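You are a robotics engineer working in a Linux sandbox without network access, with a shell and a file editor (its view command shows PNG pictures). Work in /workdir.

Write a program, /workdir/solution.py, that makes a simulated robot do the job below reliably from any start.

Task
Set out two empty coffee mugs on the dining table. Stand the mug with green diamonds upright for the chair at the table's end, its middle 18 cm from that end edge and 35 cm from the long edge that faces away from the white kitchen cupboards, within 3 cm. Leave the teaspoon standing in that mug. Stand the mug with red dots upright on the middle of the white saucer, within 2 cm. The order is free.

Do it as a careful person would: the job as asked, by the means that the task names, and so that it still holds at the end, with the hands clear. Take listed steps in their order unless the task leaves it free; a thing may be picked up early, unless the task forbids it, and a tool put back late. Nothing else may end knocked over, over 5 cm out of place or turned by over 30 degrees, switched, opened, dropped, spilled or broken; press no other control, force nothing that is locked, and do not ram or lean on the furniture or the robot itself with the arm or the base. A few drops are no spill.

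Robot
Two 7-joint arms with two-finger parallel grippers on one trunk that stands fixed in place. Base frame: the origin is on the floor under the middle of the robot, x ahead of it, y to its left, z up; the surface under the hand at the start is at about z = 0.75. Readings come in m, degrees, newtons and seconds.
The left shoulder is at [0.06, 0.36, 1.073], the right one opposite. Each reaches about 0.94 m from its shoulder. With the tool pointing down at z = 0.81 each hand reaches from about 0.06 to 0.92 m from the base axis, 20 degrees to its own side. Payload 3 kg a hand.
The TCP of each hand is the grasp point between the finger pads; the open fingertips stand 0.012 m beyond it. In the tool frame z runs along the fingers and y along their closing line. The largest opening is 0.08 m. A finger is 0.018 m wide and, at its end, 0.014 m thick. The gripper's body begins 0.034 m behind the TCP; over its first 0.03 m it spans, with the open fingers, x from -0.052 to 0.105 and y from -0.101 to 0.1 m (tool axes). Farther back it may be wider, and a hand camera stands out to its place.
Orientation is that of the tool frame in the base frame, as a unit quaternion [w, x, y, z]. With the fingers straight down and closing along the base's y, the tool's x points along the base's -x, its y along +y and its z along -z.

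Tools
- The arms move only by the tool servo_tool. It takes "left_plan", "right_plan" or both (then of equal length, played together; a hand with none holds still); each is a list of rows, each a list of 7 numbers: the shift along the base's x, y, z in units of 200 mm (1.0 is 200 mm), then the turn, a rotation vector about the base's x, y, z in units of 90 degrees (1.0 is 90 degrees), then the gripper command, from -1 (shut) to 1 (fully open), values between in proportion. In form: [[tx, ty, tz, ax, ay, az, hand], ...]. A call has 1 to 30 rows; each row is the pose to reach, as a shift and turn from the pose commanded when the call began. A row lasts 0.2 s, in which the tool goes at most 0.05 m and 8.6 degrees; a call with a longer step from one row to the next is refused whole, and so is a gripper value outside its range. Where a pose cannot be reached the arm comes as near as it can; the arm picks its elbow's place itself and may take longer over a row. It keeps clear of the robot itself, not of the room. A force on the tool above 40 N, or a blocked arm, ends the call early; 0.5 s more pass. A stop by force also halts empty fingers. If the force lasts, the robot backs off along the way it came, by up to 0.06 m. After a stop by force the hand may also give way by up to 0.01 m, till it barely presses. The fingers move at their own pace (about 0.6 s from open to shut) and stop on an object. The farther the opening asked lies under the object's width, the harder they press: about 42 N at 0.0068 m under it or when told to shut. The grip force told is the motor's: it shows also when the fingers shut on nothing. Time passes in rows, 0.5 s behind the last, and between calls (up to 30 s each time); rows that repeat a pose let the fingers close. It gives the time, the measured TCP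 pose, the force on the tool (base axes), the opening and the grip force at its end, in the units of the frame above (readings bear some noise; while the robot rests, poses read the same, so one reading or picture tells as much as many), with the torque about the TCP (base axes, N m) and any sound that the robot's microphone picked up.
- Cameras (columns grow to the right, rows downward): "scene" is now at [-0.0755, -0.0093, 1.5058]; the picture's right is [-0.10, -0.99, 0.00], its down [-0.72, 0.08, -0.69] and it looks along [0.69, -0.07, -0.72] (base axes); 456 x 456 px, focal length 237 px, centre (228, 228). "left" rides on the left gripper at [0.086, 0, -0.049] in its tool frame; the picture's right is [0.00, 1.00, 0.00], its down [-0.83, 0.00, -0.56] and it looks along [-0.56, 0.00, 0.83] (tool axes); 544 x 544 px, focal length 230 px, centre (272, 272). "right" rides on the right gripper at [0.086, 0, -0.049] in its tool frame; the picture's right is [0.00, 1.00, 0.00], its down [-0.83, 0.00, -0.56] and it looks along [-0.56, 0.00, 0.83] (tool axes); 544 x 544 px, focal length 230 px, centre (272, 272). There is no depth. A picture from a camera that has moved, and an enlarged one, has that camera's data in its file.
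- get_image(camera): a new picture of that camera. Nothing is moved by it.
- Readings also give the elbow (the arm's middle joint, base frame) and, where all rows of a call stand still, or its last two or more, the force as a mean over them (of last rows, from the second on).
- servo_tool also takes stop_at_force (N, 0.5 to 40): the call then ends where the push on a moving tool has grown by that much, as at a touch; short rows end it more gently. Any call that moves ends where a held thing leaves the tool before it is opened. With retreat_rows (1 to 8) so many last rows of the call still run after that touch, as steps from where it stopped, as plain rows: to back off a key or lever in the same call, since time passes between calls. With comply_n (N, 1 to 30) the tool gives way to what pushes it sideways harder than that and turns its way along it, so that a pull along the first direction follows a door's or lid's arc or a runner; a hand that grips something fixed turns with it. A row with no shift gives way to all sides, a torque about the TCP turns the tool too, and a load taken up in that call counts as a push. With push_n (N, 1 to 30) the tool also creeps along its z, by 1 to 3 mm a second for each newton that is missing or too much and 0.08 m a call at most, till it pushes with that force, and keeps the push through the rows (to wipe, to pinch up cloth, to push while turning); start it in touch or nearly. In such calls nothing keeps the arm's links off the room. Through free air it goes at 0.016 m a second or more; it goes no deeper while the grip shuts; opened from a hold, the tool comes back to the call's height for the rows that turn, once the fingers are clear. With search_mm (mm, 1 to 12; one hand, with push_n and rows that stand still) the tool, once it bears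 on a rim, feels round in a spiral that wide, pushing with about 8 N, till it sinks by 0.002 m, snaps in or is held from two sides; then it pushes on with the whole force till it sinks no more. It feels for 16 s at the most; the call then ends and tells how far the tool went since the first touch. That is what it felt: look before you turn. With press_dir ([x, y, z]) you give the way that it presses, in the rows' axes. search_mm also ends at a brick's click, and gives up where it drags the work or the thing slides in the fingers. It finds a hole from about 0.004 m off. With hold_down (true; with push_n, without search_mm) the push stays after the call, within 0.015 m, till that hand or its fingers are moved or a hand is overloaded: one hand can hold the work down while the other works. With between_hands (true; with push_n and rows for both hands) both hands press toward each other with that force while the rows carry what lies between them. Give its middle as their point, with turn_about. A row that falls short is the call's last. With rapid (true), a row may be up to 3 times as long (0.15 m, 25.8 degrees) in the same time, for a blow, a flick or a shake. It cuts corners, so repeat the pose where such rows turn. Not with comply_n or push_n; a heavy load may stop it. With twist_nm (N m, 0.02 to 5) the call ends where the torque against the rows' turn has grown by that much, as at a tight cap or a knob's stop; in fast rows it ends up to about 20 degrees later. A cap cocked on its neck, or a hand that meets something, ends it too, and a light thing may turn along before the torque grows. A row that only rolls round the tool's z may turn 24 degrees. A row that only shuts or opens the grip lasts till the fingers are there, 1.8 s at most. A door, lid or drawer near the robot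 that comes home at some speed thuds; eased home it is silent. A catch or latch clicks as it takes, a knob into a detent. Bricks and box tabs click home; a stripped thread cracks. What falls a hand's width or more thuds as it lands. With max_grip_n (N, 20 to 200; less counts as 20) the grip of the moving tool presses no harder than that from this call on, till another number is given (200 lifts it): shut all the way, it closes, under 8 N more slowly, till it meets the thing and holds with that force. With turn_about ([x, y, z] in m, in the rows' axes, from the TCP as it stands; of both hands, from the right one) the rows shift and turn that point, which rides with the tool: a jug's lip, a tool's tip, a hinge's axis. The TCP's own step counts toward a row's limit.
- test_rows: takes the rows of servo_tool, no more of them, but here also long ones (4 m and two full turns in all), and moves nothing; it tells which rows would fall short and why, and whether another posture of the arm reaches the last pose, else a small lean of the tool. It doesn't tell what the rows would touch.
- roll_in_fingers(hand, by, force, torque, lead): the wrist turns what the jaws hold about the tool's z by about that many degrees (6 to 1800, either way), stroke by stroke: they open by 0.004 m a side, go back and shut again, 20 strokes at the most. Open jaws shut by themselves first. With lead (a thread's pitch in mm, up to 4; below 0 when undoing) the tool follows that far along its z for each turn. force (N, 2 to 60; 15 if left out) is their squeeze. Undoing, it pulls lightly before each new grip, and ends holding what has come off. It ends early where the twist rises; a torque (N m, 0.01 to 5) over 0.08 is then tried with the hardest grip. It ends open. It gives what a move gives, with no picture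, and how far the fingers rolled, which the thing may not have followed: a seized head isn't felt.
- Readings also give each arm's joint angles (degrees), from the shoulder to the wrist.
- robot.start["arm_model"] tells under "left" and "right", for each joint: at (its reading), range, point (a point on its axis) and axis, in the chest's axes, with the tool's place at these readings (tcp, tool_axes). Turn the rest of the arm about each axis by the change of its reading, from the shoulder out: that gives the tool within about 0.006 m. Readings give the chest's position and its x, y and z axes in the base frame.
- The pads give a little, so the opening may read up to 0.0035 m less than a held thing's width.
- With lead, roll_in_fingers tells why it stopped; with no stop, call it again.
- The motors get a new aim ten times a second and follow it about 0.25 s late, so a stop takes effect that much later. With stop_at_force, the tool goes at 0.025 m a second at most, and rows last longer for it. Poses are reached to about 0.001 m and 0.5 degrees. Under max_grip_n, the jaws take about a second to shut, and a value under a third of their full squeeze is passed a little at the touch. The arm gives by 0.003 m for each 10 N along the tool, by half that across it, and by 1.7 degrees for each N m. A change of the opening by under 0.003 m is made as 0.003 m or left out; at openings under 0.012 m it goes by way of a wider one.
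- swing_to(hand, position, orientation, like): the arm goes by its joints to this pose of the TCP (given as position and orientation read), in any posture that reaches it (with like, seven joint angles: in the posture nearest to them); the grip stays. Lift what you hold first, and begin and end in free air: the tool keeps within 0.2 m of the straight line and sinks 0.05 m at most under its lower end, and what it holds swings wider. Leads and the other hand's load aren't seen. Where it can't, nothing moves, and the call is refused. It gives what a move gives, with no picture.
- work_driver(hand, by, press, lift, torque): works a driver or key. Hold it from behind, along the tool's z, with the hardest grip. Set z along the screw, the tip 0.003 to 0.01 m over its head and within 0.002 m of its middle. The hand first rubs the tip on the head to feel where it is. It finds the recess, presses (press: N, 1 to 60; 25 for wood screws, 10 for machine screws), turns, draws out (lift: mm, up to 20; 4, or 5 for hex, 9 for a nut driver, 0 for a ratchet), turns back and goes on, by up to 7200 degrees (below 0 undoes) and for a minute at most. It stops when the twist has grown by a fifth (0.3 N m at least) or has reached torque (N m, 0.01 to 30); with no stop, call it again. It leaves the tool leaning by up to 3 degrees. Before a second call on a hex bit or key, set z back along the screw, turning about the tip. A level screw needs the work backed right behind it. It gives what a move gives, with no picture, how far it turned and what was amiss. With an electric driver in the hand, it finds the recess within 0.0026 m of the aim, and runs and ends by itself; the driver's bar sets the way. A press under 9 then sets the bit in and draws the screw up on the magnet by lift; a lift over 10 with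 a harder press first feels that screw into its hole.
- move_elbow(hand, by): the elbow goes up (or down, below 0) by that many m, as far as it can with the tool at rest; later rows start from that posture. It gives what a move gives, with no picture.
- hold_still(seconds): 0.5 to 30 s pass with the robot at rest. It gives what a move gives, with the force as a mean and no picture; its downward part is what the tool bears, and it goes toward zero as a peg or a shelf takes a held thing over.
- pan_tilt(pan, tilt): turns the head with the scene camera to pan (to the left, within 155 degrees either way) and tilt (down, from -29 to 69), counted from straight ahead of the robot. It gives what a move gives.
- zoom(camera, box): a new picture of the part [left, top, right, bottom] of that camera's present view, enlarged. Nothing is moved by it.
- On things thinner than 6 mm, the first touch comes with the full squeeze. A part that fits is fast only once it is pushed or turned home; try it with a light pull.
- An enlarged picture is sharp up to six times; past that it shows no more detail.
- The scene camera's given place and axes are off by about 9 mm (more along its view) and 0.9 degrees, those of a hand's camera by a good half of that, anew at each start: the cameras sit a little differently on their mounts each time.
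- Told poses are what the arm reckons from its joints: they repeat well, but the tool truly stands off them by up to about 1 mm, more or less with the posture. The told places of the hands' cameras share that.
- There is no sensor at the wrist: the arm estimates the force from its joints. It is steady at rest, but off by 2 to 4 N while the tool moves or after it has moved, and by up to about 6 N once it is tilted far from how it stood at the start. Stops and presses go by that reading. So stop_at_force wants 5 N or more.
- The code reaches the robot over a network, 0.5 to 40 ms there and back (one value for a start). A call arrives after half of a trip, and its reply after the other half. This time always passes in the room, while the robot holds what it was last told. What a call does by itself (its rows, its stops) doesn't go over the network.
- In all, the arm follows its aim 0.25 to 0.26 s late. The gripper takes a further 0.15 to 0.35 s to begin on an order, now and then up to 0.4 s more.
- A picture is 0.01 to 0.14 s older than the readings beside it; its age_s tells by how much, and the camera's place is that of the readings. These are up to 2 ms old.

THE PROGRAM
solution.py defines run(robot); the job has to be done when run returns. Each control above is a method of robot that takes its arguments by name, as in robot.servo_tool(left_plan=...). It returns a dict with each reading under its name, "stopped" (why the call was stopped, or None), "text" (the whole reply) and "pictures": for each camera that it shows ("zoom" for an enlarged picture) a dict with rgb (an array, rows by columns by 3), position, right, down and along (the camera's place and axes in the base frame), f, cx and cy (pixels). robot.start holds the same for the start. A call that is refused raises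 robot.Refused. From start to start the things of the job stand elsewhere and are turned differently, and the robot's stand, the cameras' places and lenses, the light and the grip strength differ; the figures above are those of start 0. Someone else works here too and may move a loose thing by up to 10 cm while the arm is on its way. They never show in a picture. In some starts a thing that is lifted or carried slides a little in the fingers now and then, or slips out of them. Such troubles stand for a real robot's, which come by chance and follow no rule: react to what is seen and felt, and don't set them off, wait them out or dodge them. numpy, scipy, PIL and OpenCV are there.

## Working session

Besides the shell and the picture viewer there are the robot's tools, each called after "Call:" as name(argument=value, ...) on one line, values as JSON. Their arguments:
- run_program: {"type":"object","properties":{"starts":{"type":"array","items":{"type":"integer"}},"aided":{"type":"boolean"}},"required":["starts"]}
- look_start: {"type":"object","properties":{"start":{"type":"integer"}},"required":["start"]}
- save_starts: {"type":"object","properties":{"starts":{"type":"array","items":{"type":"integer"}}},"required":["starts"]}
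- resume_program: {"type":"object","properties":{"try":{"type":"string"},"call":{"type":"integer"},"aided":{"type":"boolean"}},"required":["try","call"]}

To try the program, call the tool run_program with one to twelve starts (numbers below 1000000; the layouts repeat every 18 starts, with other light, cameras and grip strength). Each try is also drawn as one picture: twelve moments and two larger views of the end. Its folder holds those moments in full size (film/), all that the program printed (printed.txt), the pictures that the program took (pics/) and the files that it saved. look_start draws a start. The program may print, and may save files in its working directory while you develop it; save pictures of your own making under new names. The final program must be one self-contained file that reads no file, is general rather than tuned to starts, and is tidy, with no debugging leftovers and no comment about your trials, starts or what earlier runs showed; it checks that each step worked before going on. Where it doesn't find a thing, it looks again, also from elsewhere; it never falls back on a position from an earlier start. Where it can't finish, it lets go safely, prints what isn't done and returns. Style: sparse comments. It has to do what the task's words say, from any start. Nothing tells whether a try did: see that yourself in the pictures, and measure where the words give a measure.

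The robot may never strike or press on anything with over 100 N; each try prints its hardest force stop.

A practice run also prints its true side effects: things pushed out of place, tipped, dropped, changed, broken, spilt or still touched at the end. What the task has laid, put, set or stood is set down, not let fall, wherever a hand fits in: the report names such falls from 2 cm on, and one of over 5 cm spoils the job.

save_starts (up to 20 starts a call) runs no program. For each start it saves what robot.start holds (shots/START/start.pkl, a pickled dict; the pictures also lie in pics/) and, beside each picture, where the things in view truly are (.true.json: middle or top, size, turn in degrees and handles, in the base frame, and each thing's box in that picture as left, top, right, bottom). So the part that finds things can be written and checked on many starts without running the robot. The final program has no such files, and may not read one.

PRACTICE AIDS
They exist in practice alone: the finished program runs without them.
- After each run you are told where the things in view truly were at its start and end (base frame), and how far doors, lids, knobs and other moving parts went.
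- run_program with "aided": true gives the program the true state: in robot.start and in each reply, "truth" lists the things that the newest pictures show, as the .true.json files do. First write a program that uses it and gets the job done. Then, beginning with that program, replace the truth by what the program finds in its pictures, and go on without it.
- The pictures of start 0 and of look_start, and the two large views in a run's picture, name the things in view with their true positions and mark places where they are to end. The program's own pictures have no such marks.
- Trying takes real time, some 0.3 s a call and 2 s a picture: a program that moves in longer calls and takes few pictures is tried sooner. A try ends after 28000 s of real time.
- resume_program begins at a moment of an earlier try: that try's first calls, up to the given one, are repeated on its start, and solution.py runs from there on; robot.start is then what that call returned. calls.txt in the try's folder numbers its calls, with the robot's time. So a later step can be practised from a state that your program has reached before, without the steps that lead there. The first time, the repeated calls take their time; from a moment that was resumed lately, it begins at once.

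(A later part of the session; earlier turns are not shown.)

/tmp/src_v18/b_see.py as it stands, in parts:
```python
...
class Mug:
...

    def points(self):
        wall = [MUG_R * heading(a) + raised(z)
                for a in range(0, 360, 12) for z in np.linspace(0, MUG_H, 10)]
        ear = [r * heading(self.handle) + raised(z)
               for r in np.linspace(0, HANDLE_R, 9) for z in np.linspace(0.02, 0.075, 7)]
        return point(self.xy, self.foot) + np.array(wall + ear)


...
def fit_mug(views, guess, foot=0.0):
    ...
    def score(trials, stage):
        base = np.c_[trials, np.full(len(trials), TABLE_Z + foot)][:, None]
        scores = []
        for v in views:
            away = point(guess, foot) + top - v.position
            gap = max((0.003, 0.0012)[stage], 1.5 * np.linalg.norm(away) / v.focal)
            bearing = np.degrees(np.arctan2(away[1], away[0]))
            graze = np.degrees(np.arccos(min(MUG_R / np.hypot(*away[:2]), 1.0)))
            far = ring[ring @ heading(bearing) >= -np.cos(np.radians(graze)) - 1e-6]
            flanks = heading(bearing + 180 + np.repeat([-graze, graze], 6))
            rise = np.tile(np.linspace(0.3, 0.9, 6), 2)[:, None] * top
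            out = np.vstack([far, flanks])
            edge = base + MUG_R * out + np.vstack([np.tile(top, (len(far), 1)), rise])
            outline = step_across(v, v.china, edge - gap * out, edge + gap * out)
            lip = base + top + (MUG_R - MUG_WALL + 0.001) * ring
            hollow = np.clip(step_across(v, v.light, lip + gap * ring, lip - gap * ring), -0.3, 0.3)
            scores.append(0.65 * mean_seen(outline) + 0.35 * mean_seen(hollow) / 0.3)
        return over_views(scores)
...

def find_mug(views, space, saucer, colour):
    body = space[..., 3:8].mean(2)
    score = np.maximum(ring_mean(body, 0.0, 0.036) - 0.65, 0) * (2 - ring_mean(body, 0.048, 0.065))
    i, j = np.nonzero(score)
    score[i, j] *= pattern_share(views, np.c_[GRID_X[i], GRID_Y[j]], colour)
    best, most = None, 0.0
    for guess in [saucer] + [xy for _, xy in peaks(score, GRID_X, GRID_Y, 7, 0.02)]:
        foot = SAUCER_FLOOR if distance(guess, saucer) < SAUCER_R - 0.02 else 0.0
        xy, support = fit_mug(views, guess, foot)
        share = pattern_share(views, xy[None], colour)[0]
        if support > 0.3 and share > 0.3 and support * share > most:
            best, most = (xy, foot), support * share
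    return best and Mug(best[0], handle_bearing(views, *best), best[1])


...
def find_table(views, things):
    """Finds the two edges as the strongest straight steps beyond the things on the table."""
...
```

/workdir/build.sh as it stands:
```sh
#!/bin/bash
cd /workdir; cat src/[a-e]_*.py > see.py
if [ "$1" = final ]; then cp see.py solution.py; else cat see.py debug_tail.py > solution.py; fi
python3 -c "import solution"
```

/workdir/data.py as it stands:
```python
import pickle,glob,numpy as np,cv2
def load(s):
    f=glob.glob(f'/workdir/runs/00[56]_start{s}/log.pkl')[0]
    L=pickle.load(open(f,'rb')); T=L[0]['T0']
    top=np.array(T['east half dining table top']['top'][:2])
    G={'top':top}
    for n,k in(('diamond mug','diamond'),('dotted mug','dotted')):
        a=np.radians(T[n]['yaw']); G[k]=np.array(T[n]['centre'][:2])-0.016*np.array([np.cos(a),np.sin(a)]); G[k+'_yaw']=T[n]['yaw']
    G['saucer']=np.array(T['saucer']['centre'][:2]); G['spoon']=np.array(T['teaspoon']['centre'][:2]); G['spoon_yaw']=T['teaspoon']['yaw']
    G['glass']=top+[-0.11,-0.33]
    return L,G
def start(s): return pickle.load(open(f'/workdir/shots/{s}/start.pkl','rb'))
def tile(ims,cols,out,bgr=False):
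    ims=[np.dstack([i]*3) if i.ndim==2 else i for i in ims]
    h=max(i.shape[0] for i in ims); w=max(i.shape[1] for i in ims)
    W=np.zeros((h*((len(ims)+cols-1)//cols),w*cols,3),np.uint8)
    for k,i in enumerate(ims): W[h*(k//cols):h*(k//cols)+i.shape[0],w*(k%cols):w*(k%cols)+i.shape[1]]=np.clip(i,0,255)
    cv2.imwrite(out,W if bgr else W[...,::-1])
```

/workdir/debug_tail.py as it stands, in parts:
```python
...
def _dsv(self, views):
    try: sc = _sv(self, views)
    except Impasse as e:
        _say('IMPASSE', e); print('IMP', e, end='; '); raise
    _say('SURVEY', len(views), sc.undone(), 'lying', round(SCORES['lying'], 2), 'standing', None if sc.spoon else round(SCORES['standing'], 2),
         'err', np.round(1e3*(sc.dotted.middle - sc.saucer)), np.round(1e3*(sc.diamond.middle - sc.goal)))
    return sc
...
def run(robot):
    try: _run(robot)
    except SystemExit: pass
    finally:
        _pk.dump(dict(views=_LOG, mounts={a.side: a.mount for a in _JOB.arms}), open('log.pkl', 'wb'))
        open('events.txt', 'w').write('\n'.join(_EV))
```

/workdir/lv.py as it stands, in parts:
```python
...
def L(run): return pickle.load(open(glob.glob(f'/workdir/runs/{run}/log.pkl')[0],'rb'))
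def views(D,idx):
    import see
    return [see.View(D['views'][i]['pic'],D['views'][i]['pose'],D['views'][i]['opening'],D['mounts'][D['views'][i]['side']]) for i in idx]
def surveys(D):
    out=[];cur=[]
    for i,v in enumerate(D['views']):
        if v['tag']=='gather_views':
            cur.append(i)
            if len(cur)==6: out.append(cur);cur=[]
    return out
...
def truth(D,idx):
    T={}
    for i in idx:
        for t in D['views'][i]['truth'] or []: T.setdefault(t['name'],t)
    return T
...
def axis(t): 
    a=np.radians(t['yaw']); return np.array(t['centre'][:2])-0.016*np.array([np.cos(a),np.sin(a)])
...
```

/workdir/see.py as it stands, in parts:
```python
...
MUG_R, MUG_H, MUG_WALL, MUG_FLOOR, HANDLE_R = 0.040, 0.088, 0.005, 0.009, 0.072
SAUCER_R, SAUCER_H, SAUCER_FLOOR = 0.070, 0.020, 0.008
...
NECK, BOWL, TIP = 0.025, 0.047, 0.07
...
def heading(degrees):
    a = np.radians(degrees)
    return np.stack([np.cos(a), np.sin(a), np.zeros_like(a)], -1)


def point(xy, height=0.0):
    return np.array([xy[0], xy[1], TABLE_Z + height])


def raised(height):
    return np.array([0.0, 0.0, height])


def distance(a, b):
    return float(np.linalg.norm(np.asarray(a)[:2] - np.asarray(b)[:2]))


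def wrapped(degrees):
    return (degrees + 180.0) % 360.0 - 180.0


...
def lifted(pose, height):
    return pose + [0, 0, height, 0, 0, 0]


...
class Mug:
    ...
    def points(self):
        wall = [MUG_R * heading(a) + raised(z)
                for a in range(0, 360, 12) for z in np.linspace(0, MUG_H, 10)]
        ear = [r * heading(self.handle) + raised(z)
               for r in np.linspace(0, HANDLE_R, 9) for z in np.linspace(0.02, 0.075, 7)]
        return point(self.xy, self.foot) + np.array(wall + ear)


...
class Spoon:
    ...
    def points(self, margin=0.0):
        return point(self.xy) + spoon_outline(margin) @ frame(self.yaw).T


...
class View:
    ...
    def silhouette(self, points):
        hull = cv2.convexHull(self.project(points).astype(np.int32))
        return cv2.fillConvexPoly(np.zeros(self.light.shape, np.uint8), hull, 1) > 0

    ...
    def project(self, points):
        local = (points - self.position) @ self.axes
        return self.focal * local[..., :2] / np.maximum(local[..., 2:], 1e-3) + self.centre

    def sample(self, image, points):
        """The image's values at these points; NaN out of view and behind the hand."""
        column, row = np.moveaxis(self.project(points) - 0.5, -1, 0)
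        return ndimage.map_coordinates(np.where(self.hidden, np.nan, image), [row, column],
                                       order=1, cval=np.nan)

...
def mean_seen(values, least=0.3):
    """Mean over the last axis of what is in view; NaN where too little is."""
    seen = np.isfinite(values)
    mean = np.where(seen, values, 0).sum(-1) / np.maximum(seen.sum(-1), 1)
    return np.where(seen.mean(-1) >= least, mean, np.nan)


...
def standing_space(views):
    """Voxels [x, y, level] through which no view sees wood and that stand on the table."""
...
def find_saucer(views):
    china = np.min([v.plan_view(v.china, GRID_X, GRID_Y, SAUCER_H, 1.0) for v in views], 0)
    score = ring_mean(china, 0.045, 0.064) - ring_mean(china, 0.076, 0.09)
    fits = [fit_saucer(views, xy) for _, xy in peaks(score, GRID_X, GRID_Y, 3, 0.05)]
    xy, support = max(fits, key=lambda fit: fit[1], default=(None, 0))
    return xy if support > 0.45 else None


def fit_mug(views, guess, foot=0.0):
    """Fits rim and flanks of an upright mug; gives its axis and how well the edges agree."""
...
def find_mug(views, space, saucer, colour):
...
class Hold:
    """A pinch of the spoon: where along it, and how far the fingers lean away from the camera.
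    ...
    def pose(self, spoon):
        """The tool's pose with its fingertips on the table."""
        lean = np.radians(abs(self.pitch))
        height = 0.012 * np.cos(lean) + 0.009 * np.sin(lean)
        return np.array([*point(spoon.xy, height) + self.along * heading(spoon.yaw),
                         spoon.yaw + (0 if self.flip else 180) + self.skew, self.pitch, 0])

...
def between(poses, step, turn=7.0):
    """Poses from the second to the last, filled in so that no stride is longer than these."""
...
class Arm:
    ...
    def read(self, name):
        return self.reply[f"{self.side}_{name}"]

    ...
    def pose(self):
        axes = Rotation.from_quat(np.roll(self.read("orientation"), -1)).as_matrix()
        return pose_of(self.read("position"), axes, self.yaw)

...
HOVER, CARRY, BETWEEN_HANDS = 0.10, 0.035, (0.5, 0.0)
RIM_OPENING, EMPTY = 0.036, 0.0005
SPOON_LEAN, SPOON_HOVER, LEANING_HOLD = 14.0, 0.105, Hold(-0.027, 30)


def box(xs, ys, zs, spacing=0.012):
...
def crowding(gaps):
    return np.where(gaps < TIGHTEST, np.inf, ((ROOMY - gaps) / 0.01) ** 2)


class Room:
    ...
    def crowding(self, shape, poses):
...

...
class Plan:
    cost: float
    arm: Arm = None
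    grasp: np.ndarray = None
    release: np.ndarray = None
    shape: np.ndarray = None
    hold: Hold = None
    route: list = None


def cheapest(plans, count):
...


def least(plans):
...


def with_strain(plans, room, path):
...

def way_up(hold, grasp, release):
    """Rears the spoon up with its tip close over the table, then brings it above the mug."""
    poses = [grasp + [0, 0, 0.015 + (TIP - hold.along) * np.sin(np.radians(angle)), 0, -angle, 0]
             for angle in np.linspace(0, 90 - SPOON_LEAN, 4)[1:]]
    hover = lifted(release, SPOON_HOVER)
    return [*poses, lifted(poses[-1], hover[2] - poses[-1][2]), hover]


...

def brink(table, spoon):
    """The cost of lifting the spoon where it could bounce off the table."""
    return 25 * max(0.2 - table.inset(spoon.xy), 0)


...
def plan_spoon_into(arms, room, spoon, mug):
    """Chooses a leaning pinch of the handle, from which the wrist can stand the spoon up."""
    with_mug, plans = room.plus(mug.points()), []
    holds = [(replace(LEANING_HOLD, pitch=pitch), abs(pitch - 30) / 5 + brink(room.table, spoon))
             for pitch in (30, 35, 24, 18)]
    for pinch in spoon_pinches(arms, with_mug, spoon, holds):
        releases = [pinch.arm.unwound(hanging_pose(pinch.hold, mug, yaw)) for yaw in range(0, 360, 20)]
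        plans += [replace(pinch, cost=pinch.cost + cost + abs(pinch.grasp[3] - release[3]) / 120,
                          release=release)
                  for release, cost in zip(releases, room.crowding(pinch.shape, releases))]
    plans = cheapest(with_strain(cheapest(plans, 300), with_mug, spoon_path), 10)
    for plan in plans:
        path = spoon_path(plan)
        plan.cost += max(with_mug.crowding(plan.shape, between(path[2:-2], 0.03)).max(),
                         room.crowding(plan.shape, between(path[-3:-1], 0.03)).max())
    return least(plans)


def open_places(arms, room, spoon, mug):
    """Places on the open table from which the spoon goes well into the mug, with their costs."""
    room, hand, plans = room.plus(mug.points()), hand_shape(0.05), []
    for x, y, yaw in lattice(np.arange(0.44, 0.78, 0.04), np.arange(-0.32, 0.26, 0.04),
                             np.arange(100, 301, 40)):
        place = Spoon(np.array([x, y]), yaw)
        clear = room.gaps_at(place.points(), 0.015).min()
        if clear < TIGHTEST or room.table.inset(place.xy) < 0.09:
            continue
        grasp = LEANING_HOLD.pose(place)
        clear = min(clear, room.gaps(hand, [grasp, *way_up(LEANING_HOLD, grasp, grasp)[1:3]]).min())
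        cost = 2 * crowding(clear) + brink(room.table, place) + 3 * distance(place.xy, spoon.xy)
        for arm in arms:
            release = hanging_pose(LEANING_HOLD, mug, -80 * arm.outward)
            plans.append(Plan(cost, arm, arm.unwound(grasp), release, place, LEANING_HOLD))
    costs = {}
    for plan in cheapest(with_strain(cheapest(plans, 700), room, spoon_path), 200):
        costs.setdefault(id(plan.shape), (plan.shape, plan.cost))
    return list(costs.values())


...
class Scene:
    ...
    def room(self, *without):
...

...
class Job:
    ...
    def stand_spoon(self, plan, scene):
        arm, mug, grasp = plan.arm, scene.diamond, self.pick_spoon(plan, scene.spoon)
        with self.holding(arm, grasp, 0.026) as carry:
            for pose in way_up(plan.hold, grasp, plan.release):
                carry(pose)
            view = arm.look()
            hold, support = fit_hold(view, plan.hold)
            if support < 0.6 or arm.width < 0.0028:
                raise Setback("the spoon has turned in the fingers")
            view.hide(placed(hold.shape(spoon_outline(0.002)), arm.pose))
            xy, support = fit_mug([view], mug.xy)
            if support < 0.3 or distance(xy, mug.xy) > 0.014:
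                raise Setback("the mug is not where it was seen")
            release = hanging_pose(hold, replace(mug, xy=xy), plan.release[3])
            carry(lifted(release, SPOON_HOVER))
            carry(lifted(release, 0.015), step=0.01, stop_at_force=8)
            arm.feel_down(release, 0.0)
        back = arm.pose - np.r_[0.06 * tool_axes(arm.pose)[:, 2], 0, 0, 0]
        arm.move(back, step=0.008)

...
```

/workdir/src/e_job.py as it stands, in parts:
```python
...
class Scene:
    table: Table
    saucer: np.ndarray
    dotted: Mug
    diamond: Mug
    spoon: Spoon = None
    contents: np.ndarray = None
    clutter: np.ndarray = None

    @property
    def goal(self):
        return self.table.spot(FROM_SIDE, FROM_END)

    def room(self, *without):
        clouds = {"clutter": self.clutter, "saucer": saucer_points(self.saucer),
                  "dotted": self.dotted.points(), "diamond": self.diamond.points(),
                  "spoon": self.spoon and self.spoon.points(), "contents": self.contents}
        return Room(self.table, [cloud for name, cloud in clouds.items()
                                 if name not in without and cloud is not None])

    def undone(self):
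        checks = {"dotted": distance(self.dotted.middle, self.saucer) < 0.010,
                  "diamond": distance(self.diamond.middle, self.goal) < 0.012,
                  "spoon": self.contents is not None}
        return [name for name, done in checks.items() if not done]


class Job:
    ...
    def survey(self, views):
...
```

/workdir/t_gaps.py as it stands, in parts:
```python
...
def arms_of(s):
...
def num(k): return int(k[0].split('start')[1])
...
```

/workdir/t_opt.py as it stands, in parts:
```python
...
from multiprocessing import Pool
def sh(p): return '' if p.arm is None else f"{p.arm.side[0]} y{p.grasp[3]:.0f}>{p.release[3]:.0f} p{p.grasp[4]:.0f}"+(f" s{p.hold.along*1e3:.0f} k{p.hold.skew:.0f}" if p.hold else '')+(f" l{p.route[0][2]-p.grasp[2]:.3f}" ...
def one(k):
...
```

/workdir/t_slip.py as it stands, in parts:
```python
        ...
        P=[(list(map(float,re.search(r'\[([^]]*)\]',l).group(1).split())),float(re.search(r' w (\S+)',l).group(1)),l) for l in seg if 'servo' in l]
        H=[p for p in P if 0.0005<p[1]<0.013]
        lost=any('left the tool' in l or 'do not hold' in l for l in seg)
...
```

```bash
cd /workdir && cat > /tmp/d.py <<'E'
import sys; sys.path.insert(0,'/workdir')
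from t_gaps import *
from lv import *
D=L('019_start49'); SV=surveys(D); print([s[0] for s in SV])
k=[i for i,s in enumerate(SV) if s[0]>=105][0]
idx=SV[k]+SV[k+1]; V=views(D,idx); T=truth(D,idx); ax=axis(T['dotted mug']); print(ax, T['saucer']['centre'])
for n,vs in(('6',V[:6]),('12',V),('2nd',V[6:])):
    xy,s=fit_mug(vs,ax,SAUCER_FLOOR); sa=find_saucer(vs); m=find_mug(vs,standing_space(vs),sa,'red')
    print(n,(xy-ax)*1e3,s,'saucer',(sa-T['saucer']['centre'][:2])*1e3,(m.xy-ax)*1e3,m.handle)
o=[]
for v in V:
    xy,s=fit_mug([v],ax,SAUCER_FLOOR); print((xy-ax)*1e3,round(s,2))
    c=v.project(point(ax,0.05)).astype(int); im=np.clip(v.rgb,0,255).astype(np.uint8).copy(); K=2.5
    c=np.clip(c,0,544); im=cv2.resize(np.pad(im,((200,200),(200,200),(0,0)))[c[1]+150:c[1]+250,c[0]+150:c[0]+250],None,fx=K,fy=K)
    for q,col in((ax,(0,255,0)),(xy,(255,0,0))):
        for p in v.project(point(q,0.096)+0.04*heading(np.arange(0,360,15.))): cv2.circle(im,tuple(map(int,(p-c+50)*K)),1,col,-1)
    o.append(im)
tile(o,6,'/tmp/m.png')
E
python3 /tmp/d.py
```

```text
[0, 9, 15, 23, 29, 37, 45, 51, 59, 65, 73, 81, 89, 97, 105, 111, 119, 125, 134, 140, 148, 157, 165, 171, 179, 188]
[0.48 0.06] [0.481, 0.064, 0.761]
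6 [-2.5 -1.5] 0.5871600766533046 saucer [ 2.5 -1. ] [-2.55 -1.12] 84.0
12 [-3. -1.] 0.7448286710775387 saucer [-1.  0.] [-3.55 -1.12] 312.0
2nd [-1.5  0. ] 0.6299966566569218 saucer [ 2. -1.] [-1.55 -0.12] 84.0
[-5. -1.] 0.55
[-3. -1.] 0.78
[-4. -2.] 0.69
[-3.5  4.5] 0.71
[ 0.  -0.5] 0.66
[1.5 3. ] 0.57
[-19.   18.5] 0.08
[-3.  -0.5] 0.76
[-3.  -0.5] 0.77
[ 15.5 -18.5] 0.03
[-0.5  0.5] 0.63
[0.5 1.5] 0.7
```

View /tmp/m.png

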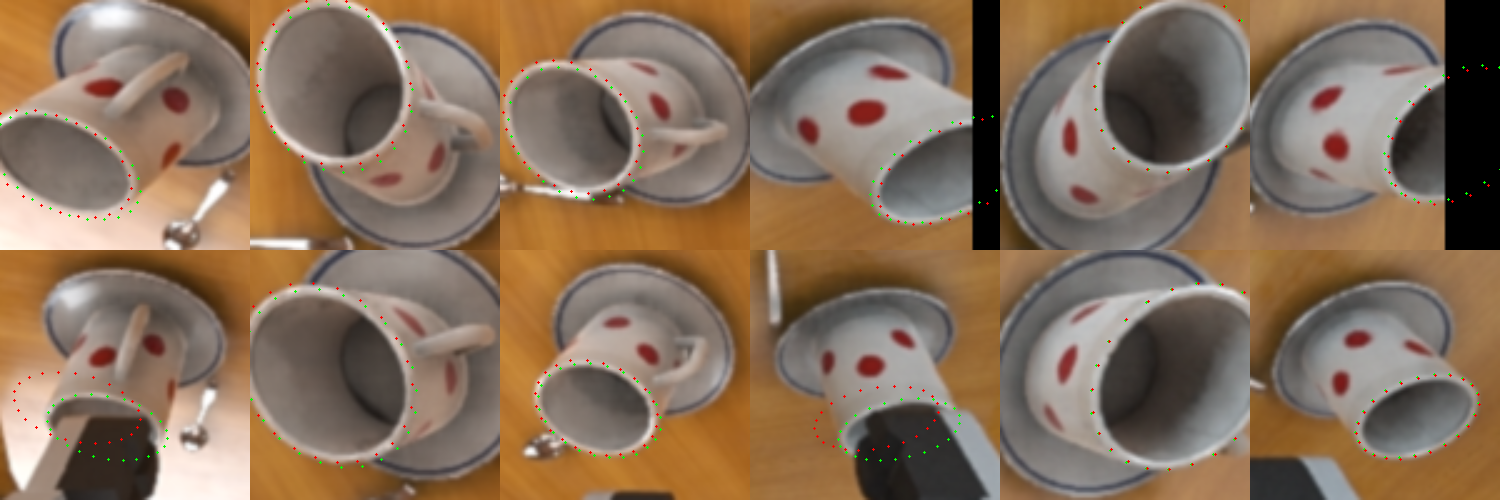

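```bash
cd /workdir && cat > t_hb.py <<'E'
from t_gaps import *
from lv import *
from multiprocessing import Pool
def per_view(v,xy,foot):
    bearings = np.arange(0.0, 360, 4)
    loop = np.array([[0.052, 0.071], [0.06, 0.069], [0.066, 0.062], [0.068, 0.052], [0.065, 0.04]])
    ear = point(xy, foot) + heading(bearings)[:, None] * loop[:, :1] + loop[:, 1:] * raised(1)
    size = int(0.009 * v.focal / np.linalg.norm(point(xy, MUG_H) - v.position)) * 2 + 1
    pale, bright = (cv2.morphologyEx(image, cv2.MORPH_TOPHAT, np.ones((size, size))) for image in (v.china, v.light))
    thin = pale + 2 * np.minimum(bright / 0.4, 1) * v.china
    body=v.silhouette(Mug(xy,0,foot).points()[:300])
    behind=(v.sample(body,ear)>0.5)&(((v.position-ear)[...,:2]*heading(bearings)[:,None,:2]).sum(-1)<0)
    return v.sample(cv2.dilate(thin, np.ones((3, 3))), ear),behind,v.sample(v.china,ear),v.sample(body,ear)>0.5
def one(f):
    r=f.split('/')[-2]; D=L(r); out=[]; SV=surveys(D); groups=[]
    for s in SV:
        if groups and groups[-1][-1]+1==s[0] and len(groups[-1])<18 and r>'018': groups.append(groups[-1]+s)
        else: groups.append(s)
    for idx in groups:
        T=truth(D,idx); V=views(D,idx)
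        for n in('dotted mug','diamond mug'):
            if n not in T: continue
            foot=SAUCER_FLOOR if T[n]['centre'][2]>0.8 else 0; xy,_=fit_mug(V,axis(T[n]),foot)
            out.append((r,idx[0],len(idx),n,T[n]['yaw'],[per_view(v,xy,foot) for v in V]))
    return out
if __name__=='__main__':
    with Pool(2) as p: R=p.map(one,sorted(glob.glob('/workdir/runs/01[2-9]*/log.pkl')),1)
    pickle.dump(sum(R,[]),open('/tmp/hb.pkl','wb'))
E
time python3 t_hb.py; cat > t_hb2.py <<'E'
from see import *; import pickle
H=pickle.load(open('/tmp/hb.pkl','rb')); B=np.arange(0.,360,4); print(len(H))
def top(S,k,least=2):
    b=-np.sort(-np.stack(S,-1),-1)[...,:k]; return np.nansum(b,-1)/np.maximum(np.isfinite(b).sum(-1),least)
F={'now':lambda P:top([mean_seen(p[0]) for p in P],4),
 '2/3':lambda P:top([mean_seen(p[0]) for p in P],len(P)*2//3),
 'all':lambda P:top([mean_seen(p[0]) for p in P],99),
 'all,behind':lambda P:top([mean_seen(np.where(p[1],np.nan,p[0])) for p in P],99),
 'all,behind,clip':lambda P:top([mean_seen(np.where(p[1],np.nan,np.minimum(p[0],1))) for p in P],99),
 'all,behind,sqrt':lambda P:top([mean_seen(np.where(p[1],np.nan,np.sqrt(np.abs(p[0])))) for p in P],99)**2,
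 'all,sqrt':lambda P:top([mean_seen(np.sqrt(np.abs(p[0]))) for p in P],99)**2,
 'all*china':lambda P:top([mean_seen(p[0]) for p in P],99)*top([mean_seen(p[2]) for p in P],99),
 'all*china3':lambda P:top([mean_seen(p[0]) for p in P],99)*top([mean_seen(p[2]) for p in P],99)**3,
 'behind*china2':lambda P:top([mean_seen(np.where(p[1],np.nan,p[0])) for p in P],99)*top([mean_seen(p[2]) for p in P],99)**2,
}
for n,f in F.items():
    R=[];E=[]
    for r,i,k,name,yaw,P in H:
        s=ndimage.gaussian_filter1d(f(P),1,mode='wrap'); d=np.abs(wrapped(B-yaw))
        R.append(s[d>25].max()/s[d<12].max()); E.append(d[s.argmax()])
    R=np.array(R);E=np.array(E); w=np.argsort(-R)[:3]
    print(f'{n:18} wrong {(E>20).sum()} ratio pct',np.percentile(R,[50,90,99,100]).round(2),'err99',np.percentile(E,99),[(H[j][0],H[j][1],H[j][2],H[j][3][:3]) for j in w])
E
python3 t_hb2.py
```

```text
698
now                wrong 1 ratio pct [0.55 0.73 0.86 1.02] err99 4.0 [('019_start49', 119, 12, 'dot'), ('019_start49', 165, 12, 'dot'), ('014_start31', 66, 6, 'dot')]
2/3                wrong 0 ratio pct [0.54 0.72 0.82 0.99] err99 4.0 [('014_start31', 66, 6, 'dot'), ('014_start18', 29, 6, 'dia'), ('019_start49', 119, 12, 'dot')]
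all                wrong 0 ratio pct [0.49 0.72 0.79 0.99] err99 4.0 [('014_start31', 66, 6, 'dot'), ('014_start27', 81, 6, 'dot'), ('014_start27', 61, 6, 'dot')]
all,behind         wrong 0 ratio pct [0.43 0.56 0.69 0.86] err99 4.0 [('014_start31', 66, 6, 'dot'), ('015_start81', 33, 6, 'dot'), ('015_start17', 17, 6, 'dot')]
all,behind,clip    wrong 0 ratio pct [0.54 0.67 0.81 0.93] err99 4.0 [('014_start31', 66, 6, 'dot'), ('014_start16', 0, 6, 'dot'), ('015_start81', 33, 6, 'dot')]
all,behind,sqrt    wrong 0 ratio pct [0.24 0.4  0.54 0.85] err99 4.0 [('014_start31', 66, 6, 'dot'), ('015_start17', 17, 6, 'dot'), ('015_start81', 33, 6, 'dot')]
all,sqrt           wrong 0 ratio pct [0.3  0.61 0.71 0.94] err99 4.0 [('014_start31', 66, 6, 'dot'), ('014_start27', 81, 6, 'dot'), ('014_start27', 61, 6, 'dot')]
all*china          wrong 0 ratio pct [0.34 0.61 0.7  0.84] err99 4.0 [('014_start31', 66, 6, 'dot'), ('015_start58', 0, 6, 'dot'), ('018_start58', 0, 6, 'dot')]
all*china3         wrong 2 ratio pct [0.22 0.49 0.65 1.24] err99 4.0 [('018_start58', 0, 6, 'dot'), ('015_start58', 0, 6, 'dot'), ('012_start0', 33, 6, 'dia')]
behind*china2      wrong 0 ratio pct [0.23 0.42 0.65 0.93] err99 4.0 [('015_start58', 0, 6, 'dot'), ('018_start58', 0, 6, 'dot'), ('012_start0', 33, 6, 'dia')]
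real	0m34.423s
user	1m4.636s
sys	0m2.501s
```

```bash
cd /workdir && python3 - <<'E'
p='src/b_see.py'; s=open(p).read()
old=s[s.index("    scores = []\n    for v in views:\n        size = int(0.009"):s.index("def find_mug")]
new='''    scores = []
    for v in views:
        size = int(0.009 * v.focal / np.linalg.norm(point(xy, MUG_H) - v.position)) * 2 + 1
        pale, bright = (cv2.morphologyEx(image, cv2.MORPH_TOPHAT, np.ones((size, size)))
                        for image in (v.china, v.light))
        thin = cv2.dilate(pale + 2 * np.minimum(bright / 0.4, 1) * v.china, np.ones((3, 3)))
        scores.append([mean_seen(v.sample(image, ear)) for image in (thin, v.china)])
    score = np.nan_to_num(mean_seen(np.stack(scores, -1), 1.5 / len(views))).prod(0)
    return bearings[np.argmax(ndimage.gaussian_filter1d(score, 1, mode="wrap"))]


'''
s=s.replace(old,new)
old=s[s.index("    @property\n    def middle"):s.index("    def points(self):\n        wall")]
new='''    def miss(self, goal):
        """How far off it stands, taking its middle both with and without the handle."""
        with_handle = self.xy + (HANDLE_R - MUG_R) / 2 * heading(self.handle)[:2]
        return max(distance(self.xy, goal), distance(with_handle, goal))

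'''
s=s.replace(old,new)
open(p,'w').write(s)
p='src/e_job.py'; s=open(p).read()
s=s.replace("distance(self.dotted.middle, self.saucer) < 0.010","self.dotted.miss(self.saucer) < 0.0165")
s=s.replace("distance(self.diamond.middle, self.goal) < 0.012","self.diamond.miss(self.goal) < 0.021")
open(p,'w').write(s)
p='debug_tail.py'; s=open(p).read()
s=s.replace("np.round(1e3*(sc.dotted.middle - sc.saucer)), np.round(1e3*(sc.diamond.middle - sc.goal))","np.round(1e3*(sc.dotted.xy - sc.saucer)), round(1e3*sc.dotted.miss(sc.saucer)), np.round(1e3*(sc.diamond.xy - sc.goal)), round(1e3*sc.diamond.miss(sc.goal))")
open(p,'w').write(s)
E
./build.sh; grep -n "middle" src/*.py | head -20; cat > t_end.py <<'E'
from t_gaps import *
from lv import *
from multiprocessing import Pool
def one(f):
    r=f.split('/')[-2]; D=L(r); SV=surveys(D); idx=SV[-1]; T=truth(D,idx); job=Job.__new__(Job); job.table=find_table(views(D,SV[0]),[truth(D,SV[0])[n]['centre'][:2] for n in('saucer','dotted mug','diamond mug')])
    try: sc=job.survey(views(D,idx))
    except Impasse as e: return f'{r} {e}'
    g=np.array(T['east half dining table top']['top'][:2])+[-.21,-.52]; s=T['saucer']['centre']
    tm=lambda t,g:max(distance(t['centre'],g),distance(axis(t),g))*1e3
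    return f"{r:12} dot {sc.dotted.miss(sc.saucer)*1e3:3.0f} true {tm(T['dotted mug'],s):3.0f} | dia {sc.diamond.miss(sc.goal)*1e3:3.0f} true {tm(T['diamond mug'],g):3.0f} goal {(sc.goal-g)*1e3} h {wrapped(sc.dotted.handle-T['dotted mug']['yaw']):.0f} {wrapped(sc.diamond.handle-T['diamond mug']['yaw']):.0f}"
if __name__=='__main__':
    with Pool(2) as p:
        for o in p.imap(one,sorted(glob.glob(f'/workdir/runs/{sys.argv[1]}/log.pkl'))): print(o,flush=True)
E
time python3 t_end.py '01[4589]*'
```

```text
src/a_head.py:29:OFF_CENTRE = 0.005  # a mug with its handle has its middle a little off its axis
src/b_see.py:10:        """How far off it stands, taking its middle both with and without the handle."""
src/b_see.py:166:    _, _, stats, middles = cv2.connectedComponentsWithStats(dark)
src/b_see.py:167:    middles = middles[(stats[:, 4] > 1000) & (stats[:, 4] < 4500)] + 0.5
src/b_see.py:170:    gaps = np.linalg.norm(view.project(pads)[:, None] - middles, axis=2)
src/b_see.py:171:    if not len(middles) or gaps.min(1).max() > 60:
src/b_see.py:173:    seen = middles[gaps.argmin(1)]
src/b_see.py:242:        middle = np.c_[trials, np.full(len(trials), TABLE_Z + SAUCER_H)][:, None]
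src/b_see.py:244:            v, v.china, middle + (SAUCER_R - gap) * ring, middle + (SAUCER_R + gap) * ring))
src/c_move.py:39:        middle = -66 * self.outward
src/c_move.py:40:        return np.r_[pose[:3], middle + wrapped(pose[3] - middle), pose[4:]]
014_start14  dot  11 true  10 | dia  11 true   9 goal [0. 2.] h 2 -1
014_start15  dot  10 true  13 | dia  12 true   9 goal [ 3.67 -1.02] h -2 -4
014_start16  dot  12 true  10 | dia   9 true  11 goal [2. 0.] h 0 -2
014_start18  dot   9 true  11 | dia  10 true  15 goal [6. 0.] h 2 -2
014_start21  dot  12 true  10 | dia  10 true  15 goal [5.94 0.59] h 2 0
014_start27  dot   9 true  10 | dia   9 true  15 goal [ 4.5  -5.03] h 1 -2
014_start31  dot  10 true  10 | dia   9 true  11 goal [ 2. -2.] h 3 1
014_start7   dot  13 true  11 | dia  13 true  16 goal [ 4.54 -1.03] h 0 0
015_start17  dot  14 true   9 | dia   9 true  16 goal [ 6. -2.] h 1 1
015_start18  dot  11 true  12 | dia  11 true  16 goal [6. 0.] h 2 -2
015_start27  dot  10 true  10 | dia  16 true  12 goal [ 4.5  -5.03] h 2 2
015_start31  dot   9 true  10 | dia  10 true  12 goal [ 2. -2.] h 1 -1
015_start36  dot  10 true  10 | dia   9 true  13 goal [4. 0.] h 3 1
015_start39  dot  10 true  11 | dia   8 true  17 goal [ 7.96 -1.39] h 2 -4
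015_start45  dot   8 true   9 | dia  10 true  15 goal [ 4.52 -3.03] h 1 1
015_start49  dot   8 true  10 | dia  11 true  16 goal [ 6. -2.] h -2 2
015_start58  dot  12 true  11 | dia  15 true  10 goal [ 6.07 -4.61] h 2 -2
015_start63  dot  11 true  11 | dia   9 true  18 goal [ 9.52 -0.94] h 0 2
015_start72  dot   9 true  10 | dia  14 true  19 goal [ 4. -2.] h 2 0
015_start81  dot  11 true  10 | dia  10 true  16 goal [5.51 1.02] h 2 3
018_start36  dot  10 true   9 | dia   9 true  13 goal [4. 0.] h 2 -1
018_start39  dot   9 true  10 | dia   9 true  13 goal [ 4. -2.] h 2 -2
018_start45  dot   9 true   9 | dia 457 true 452 goal [ 4.52 -3.03] h 4 0
018_start49  dot  10 true  10 | dia   8 true  15 goal [ 6. -2.] h 2 -2
018_start58  dot  10 true   9 | dia   9 true  14 goal [ 6.09 -2.61] h 2 -1
018_start63  dot  12 true  10 | dia  11 true  16 goal [6. 0.] h 1 0
018_start72  dot   9 true  12 | dia   9 true  12 goal [ 2.52 -2.57] h 2 -2
018_start81  dot  11 true  10 | dia   9 true  15 goal [5.51 1.02] h 2 0
019_start36  dot   9 true  10 | dia  11 true  14 goal [4. 0.] h 2 -1
019_start39  dot   8 true  10 | dia  14 true  19 goal [ 6. -2.] h 1 -2
019_start45  dot   9 true  10 | dia   8 true  13 goal [ 4.52 -3.03] h -1 -2
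019_start49  dot  10 true   8 | dia  15 true  16 goal [ 2.52 -2.14] h 0 1
019_start63  dot  12 true  10 | dia  10 true  17 goal [ 8. -2.] h 0 -2
019_start72  dot   8 true  11 | dia  13 true  20 goal [ 6. -2.] h 2 -1
real	1m55.104s
user	3m38.573s
sys	0m6.163s
```

```bash
cd /workdir && sed -i 's/< 0.0165/< 0.016/; s/miss(self.goal) < 0.021/miss(self.goal) < 0.018/' src/e_job.py && ./build.sh && sed -i 's/0.0005<p\[1\]<0.013\]/0.0005<p[1]<0.013 or 0.0262<p[1]<0.0305 and "lay" in name and "servo" in p[2] and p[0][2]<0.9 and any(q[1]>0.05 for q in P)]/' t_slip.py && python3 t_slip.py '01[1-9]*' | sort -t t -k3 -n | cut -c1-200
```

```text
012_start0 dot +0 | dia +0 | lay w2 | lay w2 | sta w6
011_start1 mug +17 | mug +0 | lay w28LOST | sta w6
011_start2 mug +8 | mug -1 | lay w28 | sta w6
012_start3 dot +0 | dia +0 | lay w28 | sta w6
011_start4 mug +9 | mug +1 | sta w2 | lay w2 | sta w6
011_start6 mug +8 | mug +1 | lay w28 | sta w7
014_start7 dot +0 | dia +0 | sta w6
011_start8 mug +10 | mug +8 | lay w28 | sta w7
012_start9 dot +1 | dia +0 | lay w2LOST | lay w2 | sta w6
011_start10 mug +8 | mug +1 | lay w2 | lay w2 | sta w6
012_start11 dot -1 | dia +0 | lay w2 | sta w6
012_start12 dot +0 | dia +0 | sta w6
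012_start13 dot +0 | dia +0 | lay w2 | sta w6
014_start14 dot +0 | dia +0 | dot -8 | sta w6
014_start15 dot +1 | dia +6 | sta w7
014_start16 dot +0 | dia +0 | sta w6
015_start17 dot +0 | dia +0 | lay w28 | sta w6
014_start18 dot +0 | dia +0
015_start18 dot +0 | dia +0 | lay w2 | lay w28 | lay w2 | sta w6
014_start21 dot +0 | dia +0 | sta w6
014_start27 dot +1 | dia +0 | sta w6
015_start27 dot +0 | dia +19 | lay w28 | sta w6
014_start31 dot +1 | dia +0 | sta w6
015_start31 dot -1 | dia +1 | lay w2 | sta w6
015_start36 dot +0 | dia +0 | lay w2 | sta w6LOST | lay w28 | sta w6LOST | sta w6LOST | lay w28 | sta w6LOST | lay w28LOST | lay w28 | sta w6
018_start36 dot +0 | dia +1 | lay w28 | dia +0 | sta w6LOST | lay w27LOST | lay w6 | sta w6
019_start36 dot +8 | dia +0 | lay w28 | dia +18 | sta w6
015_start39 dot +0 | dia +0 | lay w28 | lay w2 | sta w6
018_start39 dot +4 | dia +1 | lay w28 | dia +1 | sta w6
019_start39 dot +0 | dia +1 | lay w28LOST | dia +12 | lay w29 | sta w6 | sta w6LOST | lay w26 | sta w6LOST | sta w6
015_start45 dot +1 | dia +1
018_start45 dot +0 | dia +1 | lay w28 | lay w28 | lay w28 | lay w28 | lay w28 | lay w28 | lay w28 | lay w6 | lay w28 | lay w27 | lay w6 | lay w28 | lay w29 | lay w28 | lay w28 | lay w28 | lay w28 | la
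019_start45 dot +0 | dia +0 | lay w28 | dia +1 | sta w6
015_start49 dot +14 | dia +22 | dia +0 | lay w2LOST | lay w6LOST | lay w28 | sta w6LOST | sta w6
018_start49 dot +0 | dia +1 | lay w28 | sta w6LOST | dia +1 | lay w28LOST | lay w28 | dia +0 | sta w7
019_start49 dot +18 | dia +11 | lay w28 | sta w6LOST | dia +0 | lay w5 | dia +21 | dia +1 | sta w6LOST | sta w6LOST | dot +3 | lay w28 | dot -8 | sta w8LOST | lay w28 | sta w7
015_start58 dot +0 | dia +14 | lay w2 | sta w7LOST | lay w28LOST | lay w2 | lay w2 | lay w2 | lay w2 | lay w6 | sta w7
018_start58 dot +0 | dia +1 | lay w28 | sta w6
015_start63 dot +0 | dia +1
018_start63 dot +0 | dia +0 | dia +1 | lay w28 | dia +0 | sta w6
019_start63 dot +0 | dia +0 | lay w28 | dia +1 | sta w6
015_start72 dot +0 | dia +20 | dia +1 | lay w2 | lay w2 | sta w7LOST
018_start72 dot +0 | dia +0 | dia +0 | lay w28 | dia +1 | sta w6
019_start72 dot +11 | dia +20 | lay w27 | dia +1 | lay w28 | sta w7LOST | sta w6 | sta w7
015_start81 dot +0 | dia +0 | lay w2LOST | lay w28 | lay w2 | sta w7
018_start81 dot +0 | dia +1 | dia +9 | lay w28 | dia +1 | sta w7
```

```bash
cd /workdir && python3 - <<'E'
p='src/d_plan.py'; s=open(p).read()
old=s[s.index("def way_up"):s.index("def brink")]
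new='''def way_up(hold, grasp, release, leap=RISES[0]):
    """Rears the spoon up and keeps its tip close over the table till it is this near to the mug."""
    poses = [grasp + [0, 0, 0.015 + (TIP - hold.along) * np.sin(np.radians(angle)), 0, -angle, 0]
             for angle in np.linspace(0, 90 - SPOON_LEAN, 4)[1:]]
    hover = lifted(release, SPOON_HOVER)
    top = hover + leap / max(distance(grasp, hover), leap) * (poses[-1] - hover)
    return [*poses, *(lifted(top, pose[2] - top[2]) for pose in (poses[-1], hover)), hover]


def spoon_path(plan):
    return [lifted(plan.grasp, 2 * HOVER), plan.grasp,
            *way_up(plan.hold, plan.grasp, plan.release, plan.leap), plan.release]


'''
s=s.replace(old,new).replace("leap=RISES[0]","leap=LEAPS[0]")
s=s.replace("SPOON_LEAN, SPOON_HOVER, LEANING_HOLD = 14.0, 0.105, Hold(-0.027, 30)\n","SPOON_LEAN, SPOON_HOVER, LEANING_HOLD = 14.0, 0.105, Hold(-0.027, 30)\nLEAPS = (0.09, 0.14, 0.22, 0.6)\n")
s=s.replace("    route: list = None\n","    route: list = None\n    leap: float = LEAPS[0]\n")
old=s[s.index("    plans = cheapest(with_strain(cheapest(plans, 300), with_mug"):s.index("def open_places")]
new='''    plans = [replace(plan, leap=leap) for plan, leap in product(cheapest(plans, 250), LEAPS)]
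    for plan in plans:
        plan.cost += 12 * (min(plan.leap, distance(plan.grasp, plan.release)) - LEAPS[0])
    plans = cheapest(with_strain(plans, with_mug, spoon_path), 60)
    for plan in plans:
        path = spoon_path(plan)
        plan.cost += max(with_mug.crowding(plan.shape, between(path[2:-2], 0.03)).max(),
                         room.crowding(plan.shape, between(path[-3:-1], 0.03)).max())
    return least(plans)


'''
s=s.replace(old,new)
open(p,'w').write(s)
p='src/e_job.py'; s=open(p).read()
s=s.replace("way_up(plan.hold, grasp, plan.release):","way_up(plan.hold, grasp, plan.release, plan.leap):")
open(p,'w').write(s)
E
cp see.py /tmp/see_old.py; ./build.sh; sed -i 's/ to{p.release\[:2\]}"/ to{p.release[:2]} leap {p.leap}"/' t_opt.py; cat > t_into.py <<'E'
from t_gaps import *
from lv import *
from t_opt import sh
import re,os
sys.path.insert(0,'/tmp'); import see_old
from multiprocessing import Pool
def scenes(f):
    r=f.split('/')[-2]; D=L(r); out=[]; V=D['views']
    ev=open(f.replace('log.pkl','events.txt')).read().split('\n')
    for j,l in enumerate(ev):
        if l=='STEP stand_spoon':
            idx=[i for i,v in enumerate(V) if v['ev']<j][-6:]; job=Job.__new__(Job); job.table=None
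            try: out.append((r,idx[0],job.survey(views(D,idx))))
            except Impasse: pass
    return out
def one(a):
    r,i,sc=a; arms=arms_of(num((r,))); t=time.time()
    if not sc.spoon: return ''
    o=see_old.plan_spoon_into(arms,sc.room('spoon','diamond'),sc.spoon,sc.diamond); t=time.time()
    p=plan_spoon_into(arms,sc.room('spoon','diamond'),sc.spoon,sc.diamond)
    return f"{r} {i} old {o.cost:.1f} new {p.cost:.1f} {sh(p)} d {distance(sc.spoon.xy,sc.diamond.xy):.2f} {time.time()-t:.0f}s"
if __name__=='__main__':
    if not os.path.exists('/tmp/into.pkl'):
        with Pool(2) as p: pickle.dump(sum(p.map(scenes,sorted(glob.glob('/workdir/runs/01[1-49]*/log.pkl')),1),[]),open('/tmp/into.pkl','wb'))
    with Pool(2) as p:
        for o in p.imap(one,pickle.load(open('/tmp/into.pkl','rb'))): print(o,flush=True)
E
time python3 t_into.py
```

```text
011_start1 33 old 3.7 new 3.9 r y78>100 p30 s-27 k0 to[ 0.74 -0.25] leap 0.09 d 0.23 2s
011_start10 33 old 16.9 new 16.7 r y56>40 p30 s-27 k0 to[ 0.82 -0.25] leap 0.09 d 0.17 1s
011_start2 25 old 3.8 new 3.8 r y81>80 p35 s-27 k0 to[ 0.76 -0.14] leap 0.09 d 0.14 1s
011_start4 49 old inf new inf  d 0.16 0s
011_start4 65 old inf new inf  d 0.22 0s
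011_start6 25 old 9.0 new 9.6 r y81>80 p35 s-27 k0 to[ 0.7  -0.14] leap 0.14 d 0.20 1s
011_start8 49 old 16.9 new 17.7 l y-80>-60 p30 s-27 k0 to[ 0.71 -0.25] leap 0.14 d 0.23 1s
012_start0 41 old inf new inf  d 0.20 0s
012_start11 25 old inf new inf  d 0.23 1s
012_start12 25 old inf new inf  d 0.21 0s
012_start13 25 old 12.9 new 12.9 l y-100>-80 p24 s-27 k0 to[ 0.71 -0.2 ] leap 0.09 d 0.21 1s
012_start3 25 old inf new inf  d 0.25 1s
012_start9 47 old 17.6 new 18.2 r y-16>-20 p35 s-27 k0 to[ 0.82 -0.19] leap 0.14 d 0.26 1s
014_start14 34 old 7.9 new 8.5 r y78>80 p35 s-27 k0 to[ 0.74 -0.19] leap 0.14 d 0.22 1s
014_start15 33 old 14.4 new 15.0 r y0>0 p30 s-27 k0 to[ 0.82 -0.28] leap 0.14 d 0.21 1s
014_start16 33 old inf new inf  d 0.19 0s
014_start21 25 old inf new inf  d 0.25 1s
014_start27 61 old inf new inf  d 0.18 0s
014_start31 39 old 19.6 new 20.0 l y-76>-80 p30 s-27 k0 to[ 0.7 -0.2] leap 0.09 d 0.22 1s
014_start31 45 old 19.6 new 19.9 l y-76>-100 p35 s-27 k0 to[ 0.69 -0.2 ] leap 0.09 d 0.22 1s
014_start7 33 old 3.7 new 3.7 r y80>80 p30 s-27 k0 to[ 0.81 -0.14] leap 0.09 d 0.16 1s
019_start36 45 old 4.3 new 4.3 r y130>120 p35 s-27 k0 to[ 0.74 -0.15] leap 0.09 d 0.17 1s
019_start39 53 old 0.2 new 0.8 r y122>120 p30 s-27 k0 to[ 0.74 -0.19] leap 0.14 d 0.16 1s
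019_start39 62 old 0.2 new 0.8 r y121>120 p30 s-27 k0 to[ 0.74 -0.19] leap 0.14 d 0.17 1s
019_start39 78 old 1.1 new 1.3 r y122>100 p30 s-27 k0 to[ 0.75 -0.19] leap 0.09 d 0.19 1s
019_start39 86 old 1.3 new 1.9 r y85>80 p30 s-27 k0 to[ 0.76 -0.19] leap 0.14 d 0.17 1s
019_start45 45 old 1.5 new 1.5 r y122>100 p30 s-27 k0 to[ 0.79 -0.15] leap 0.09 d 0.20 1s
019_start49 37 old 4.3 new 8.3 l y-81>-80 p30 s-27 k0 to[ 0.7 -0.2] leap 0.6 d 0.42 1s
019_start49 89 old 2.9 new 2.9 r y100>100 p30 s-27 k0 to[ 0.7  -0.15] leap 0.09 d 0.15 1s
019_start49 97 old 1.5 new 1.5 r y105>100 p30 s-27 k0 to[ 0.7  -0.14] leap 0.09 d 0.14 1s
019_start49 157 old 1.3 new 1.6 r y119>100 p30 s-27 k0 to[ 0.7  -0.14] leap 0.09 d 0.14 1s
019_start49 179 old 3.4 new 3.4 r y122>120 p30 s-27 k0 to[ 0.69 -0.15] leap 0.09 d 0.22 1s
019_start63 51 old 1.8 new 1.8 r y122>80 p30 s-27 k0 to[ 0.81 -0.15] leap 0.09 d 0.20 2s
019_start72 67 old 7.4 new 8.0 r y120>120 p24 s-27 k0 to[ 0.74 -0.14] leap 0.09 d 0.24 1s
019_start72 81 old 3.8 new 4.0 r y124>100 p30 s-27 k0 to[ 0.75 -0.14] leap 0.09 d 0.29 1s
019_start72 96 old 3.7 new 4.0 r y141>100 p30 s-27 k0 to[ 0.75 -0.14] leap 0.09 d 0.28 1s
real	2m28.729s
user	4m35.152s
sys	0m7.036s
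```

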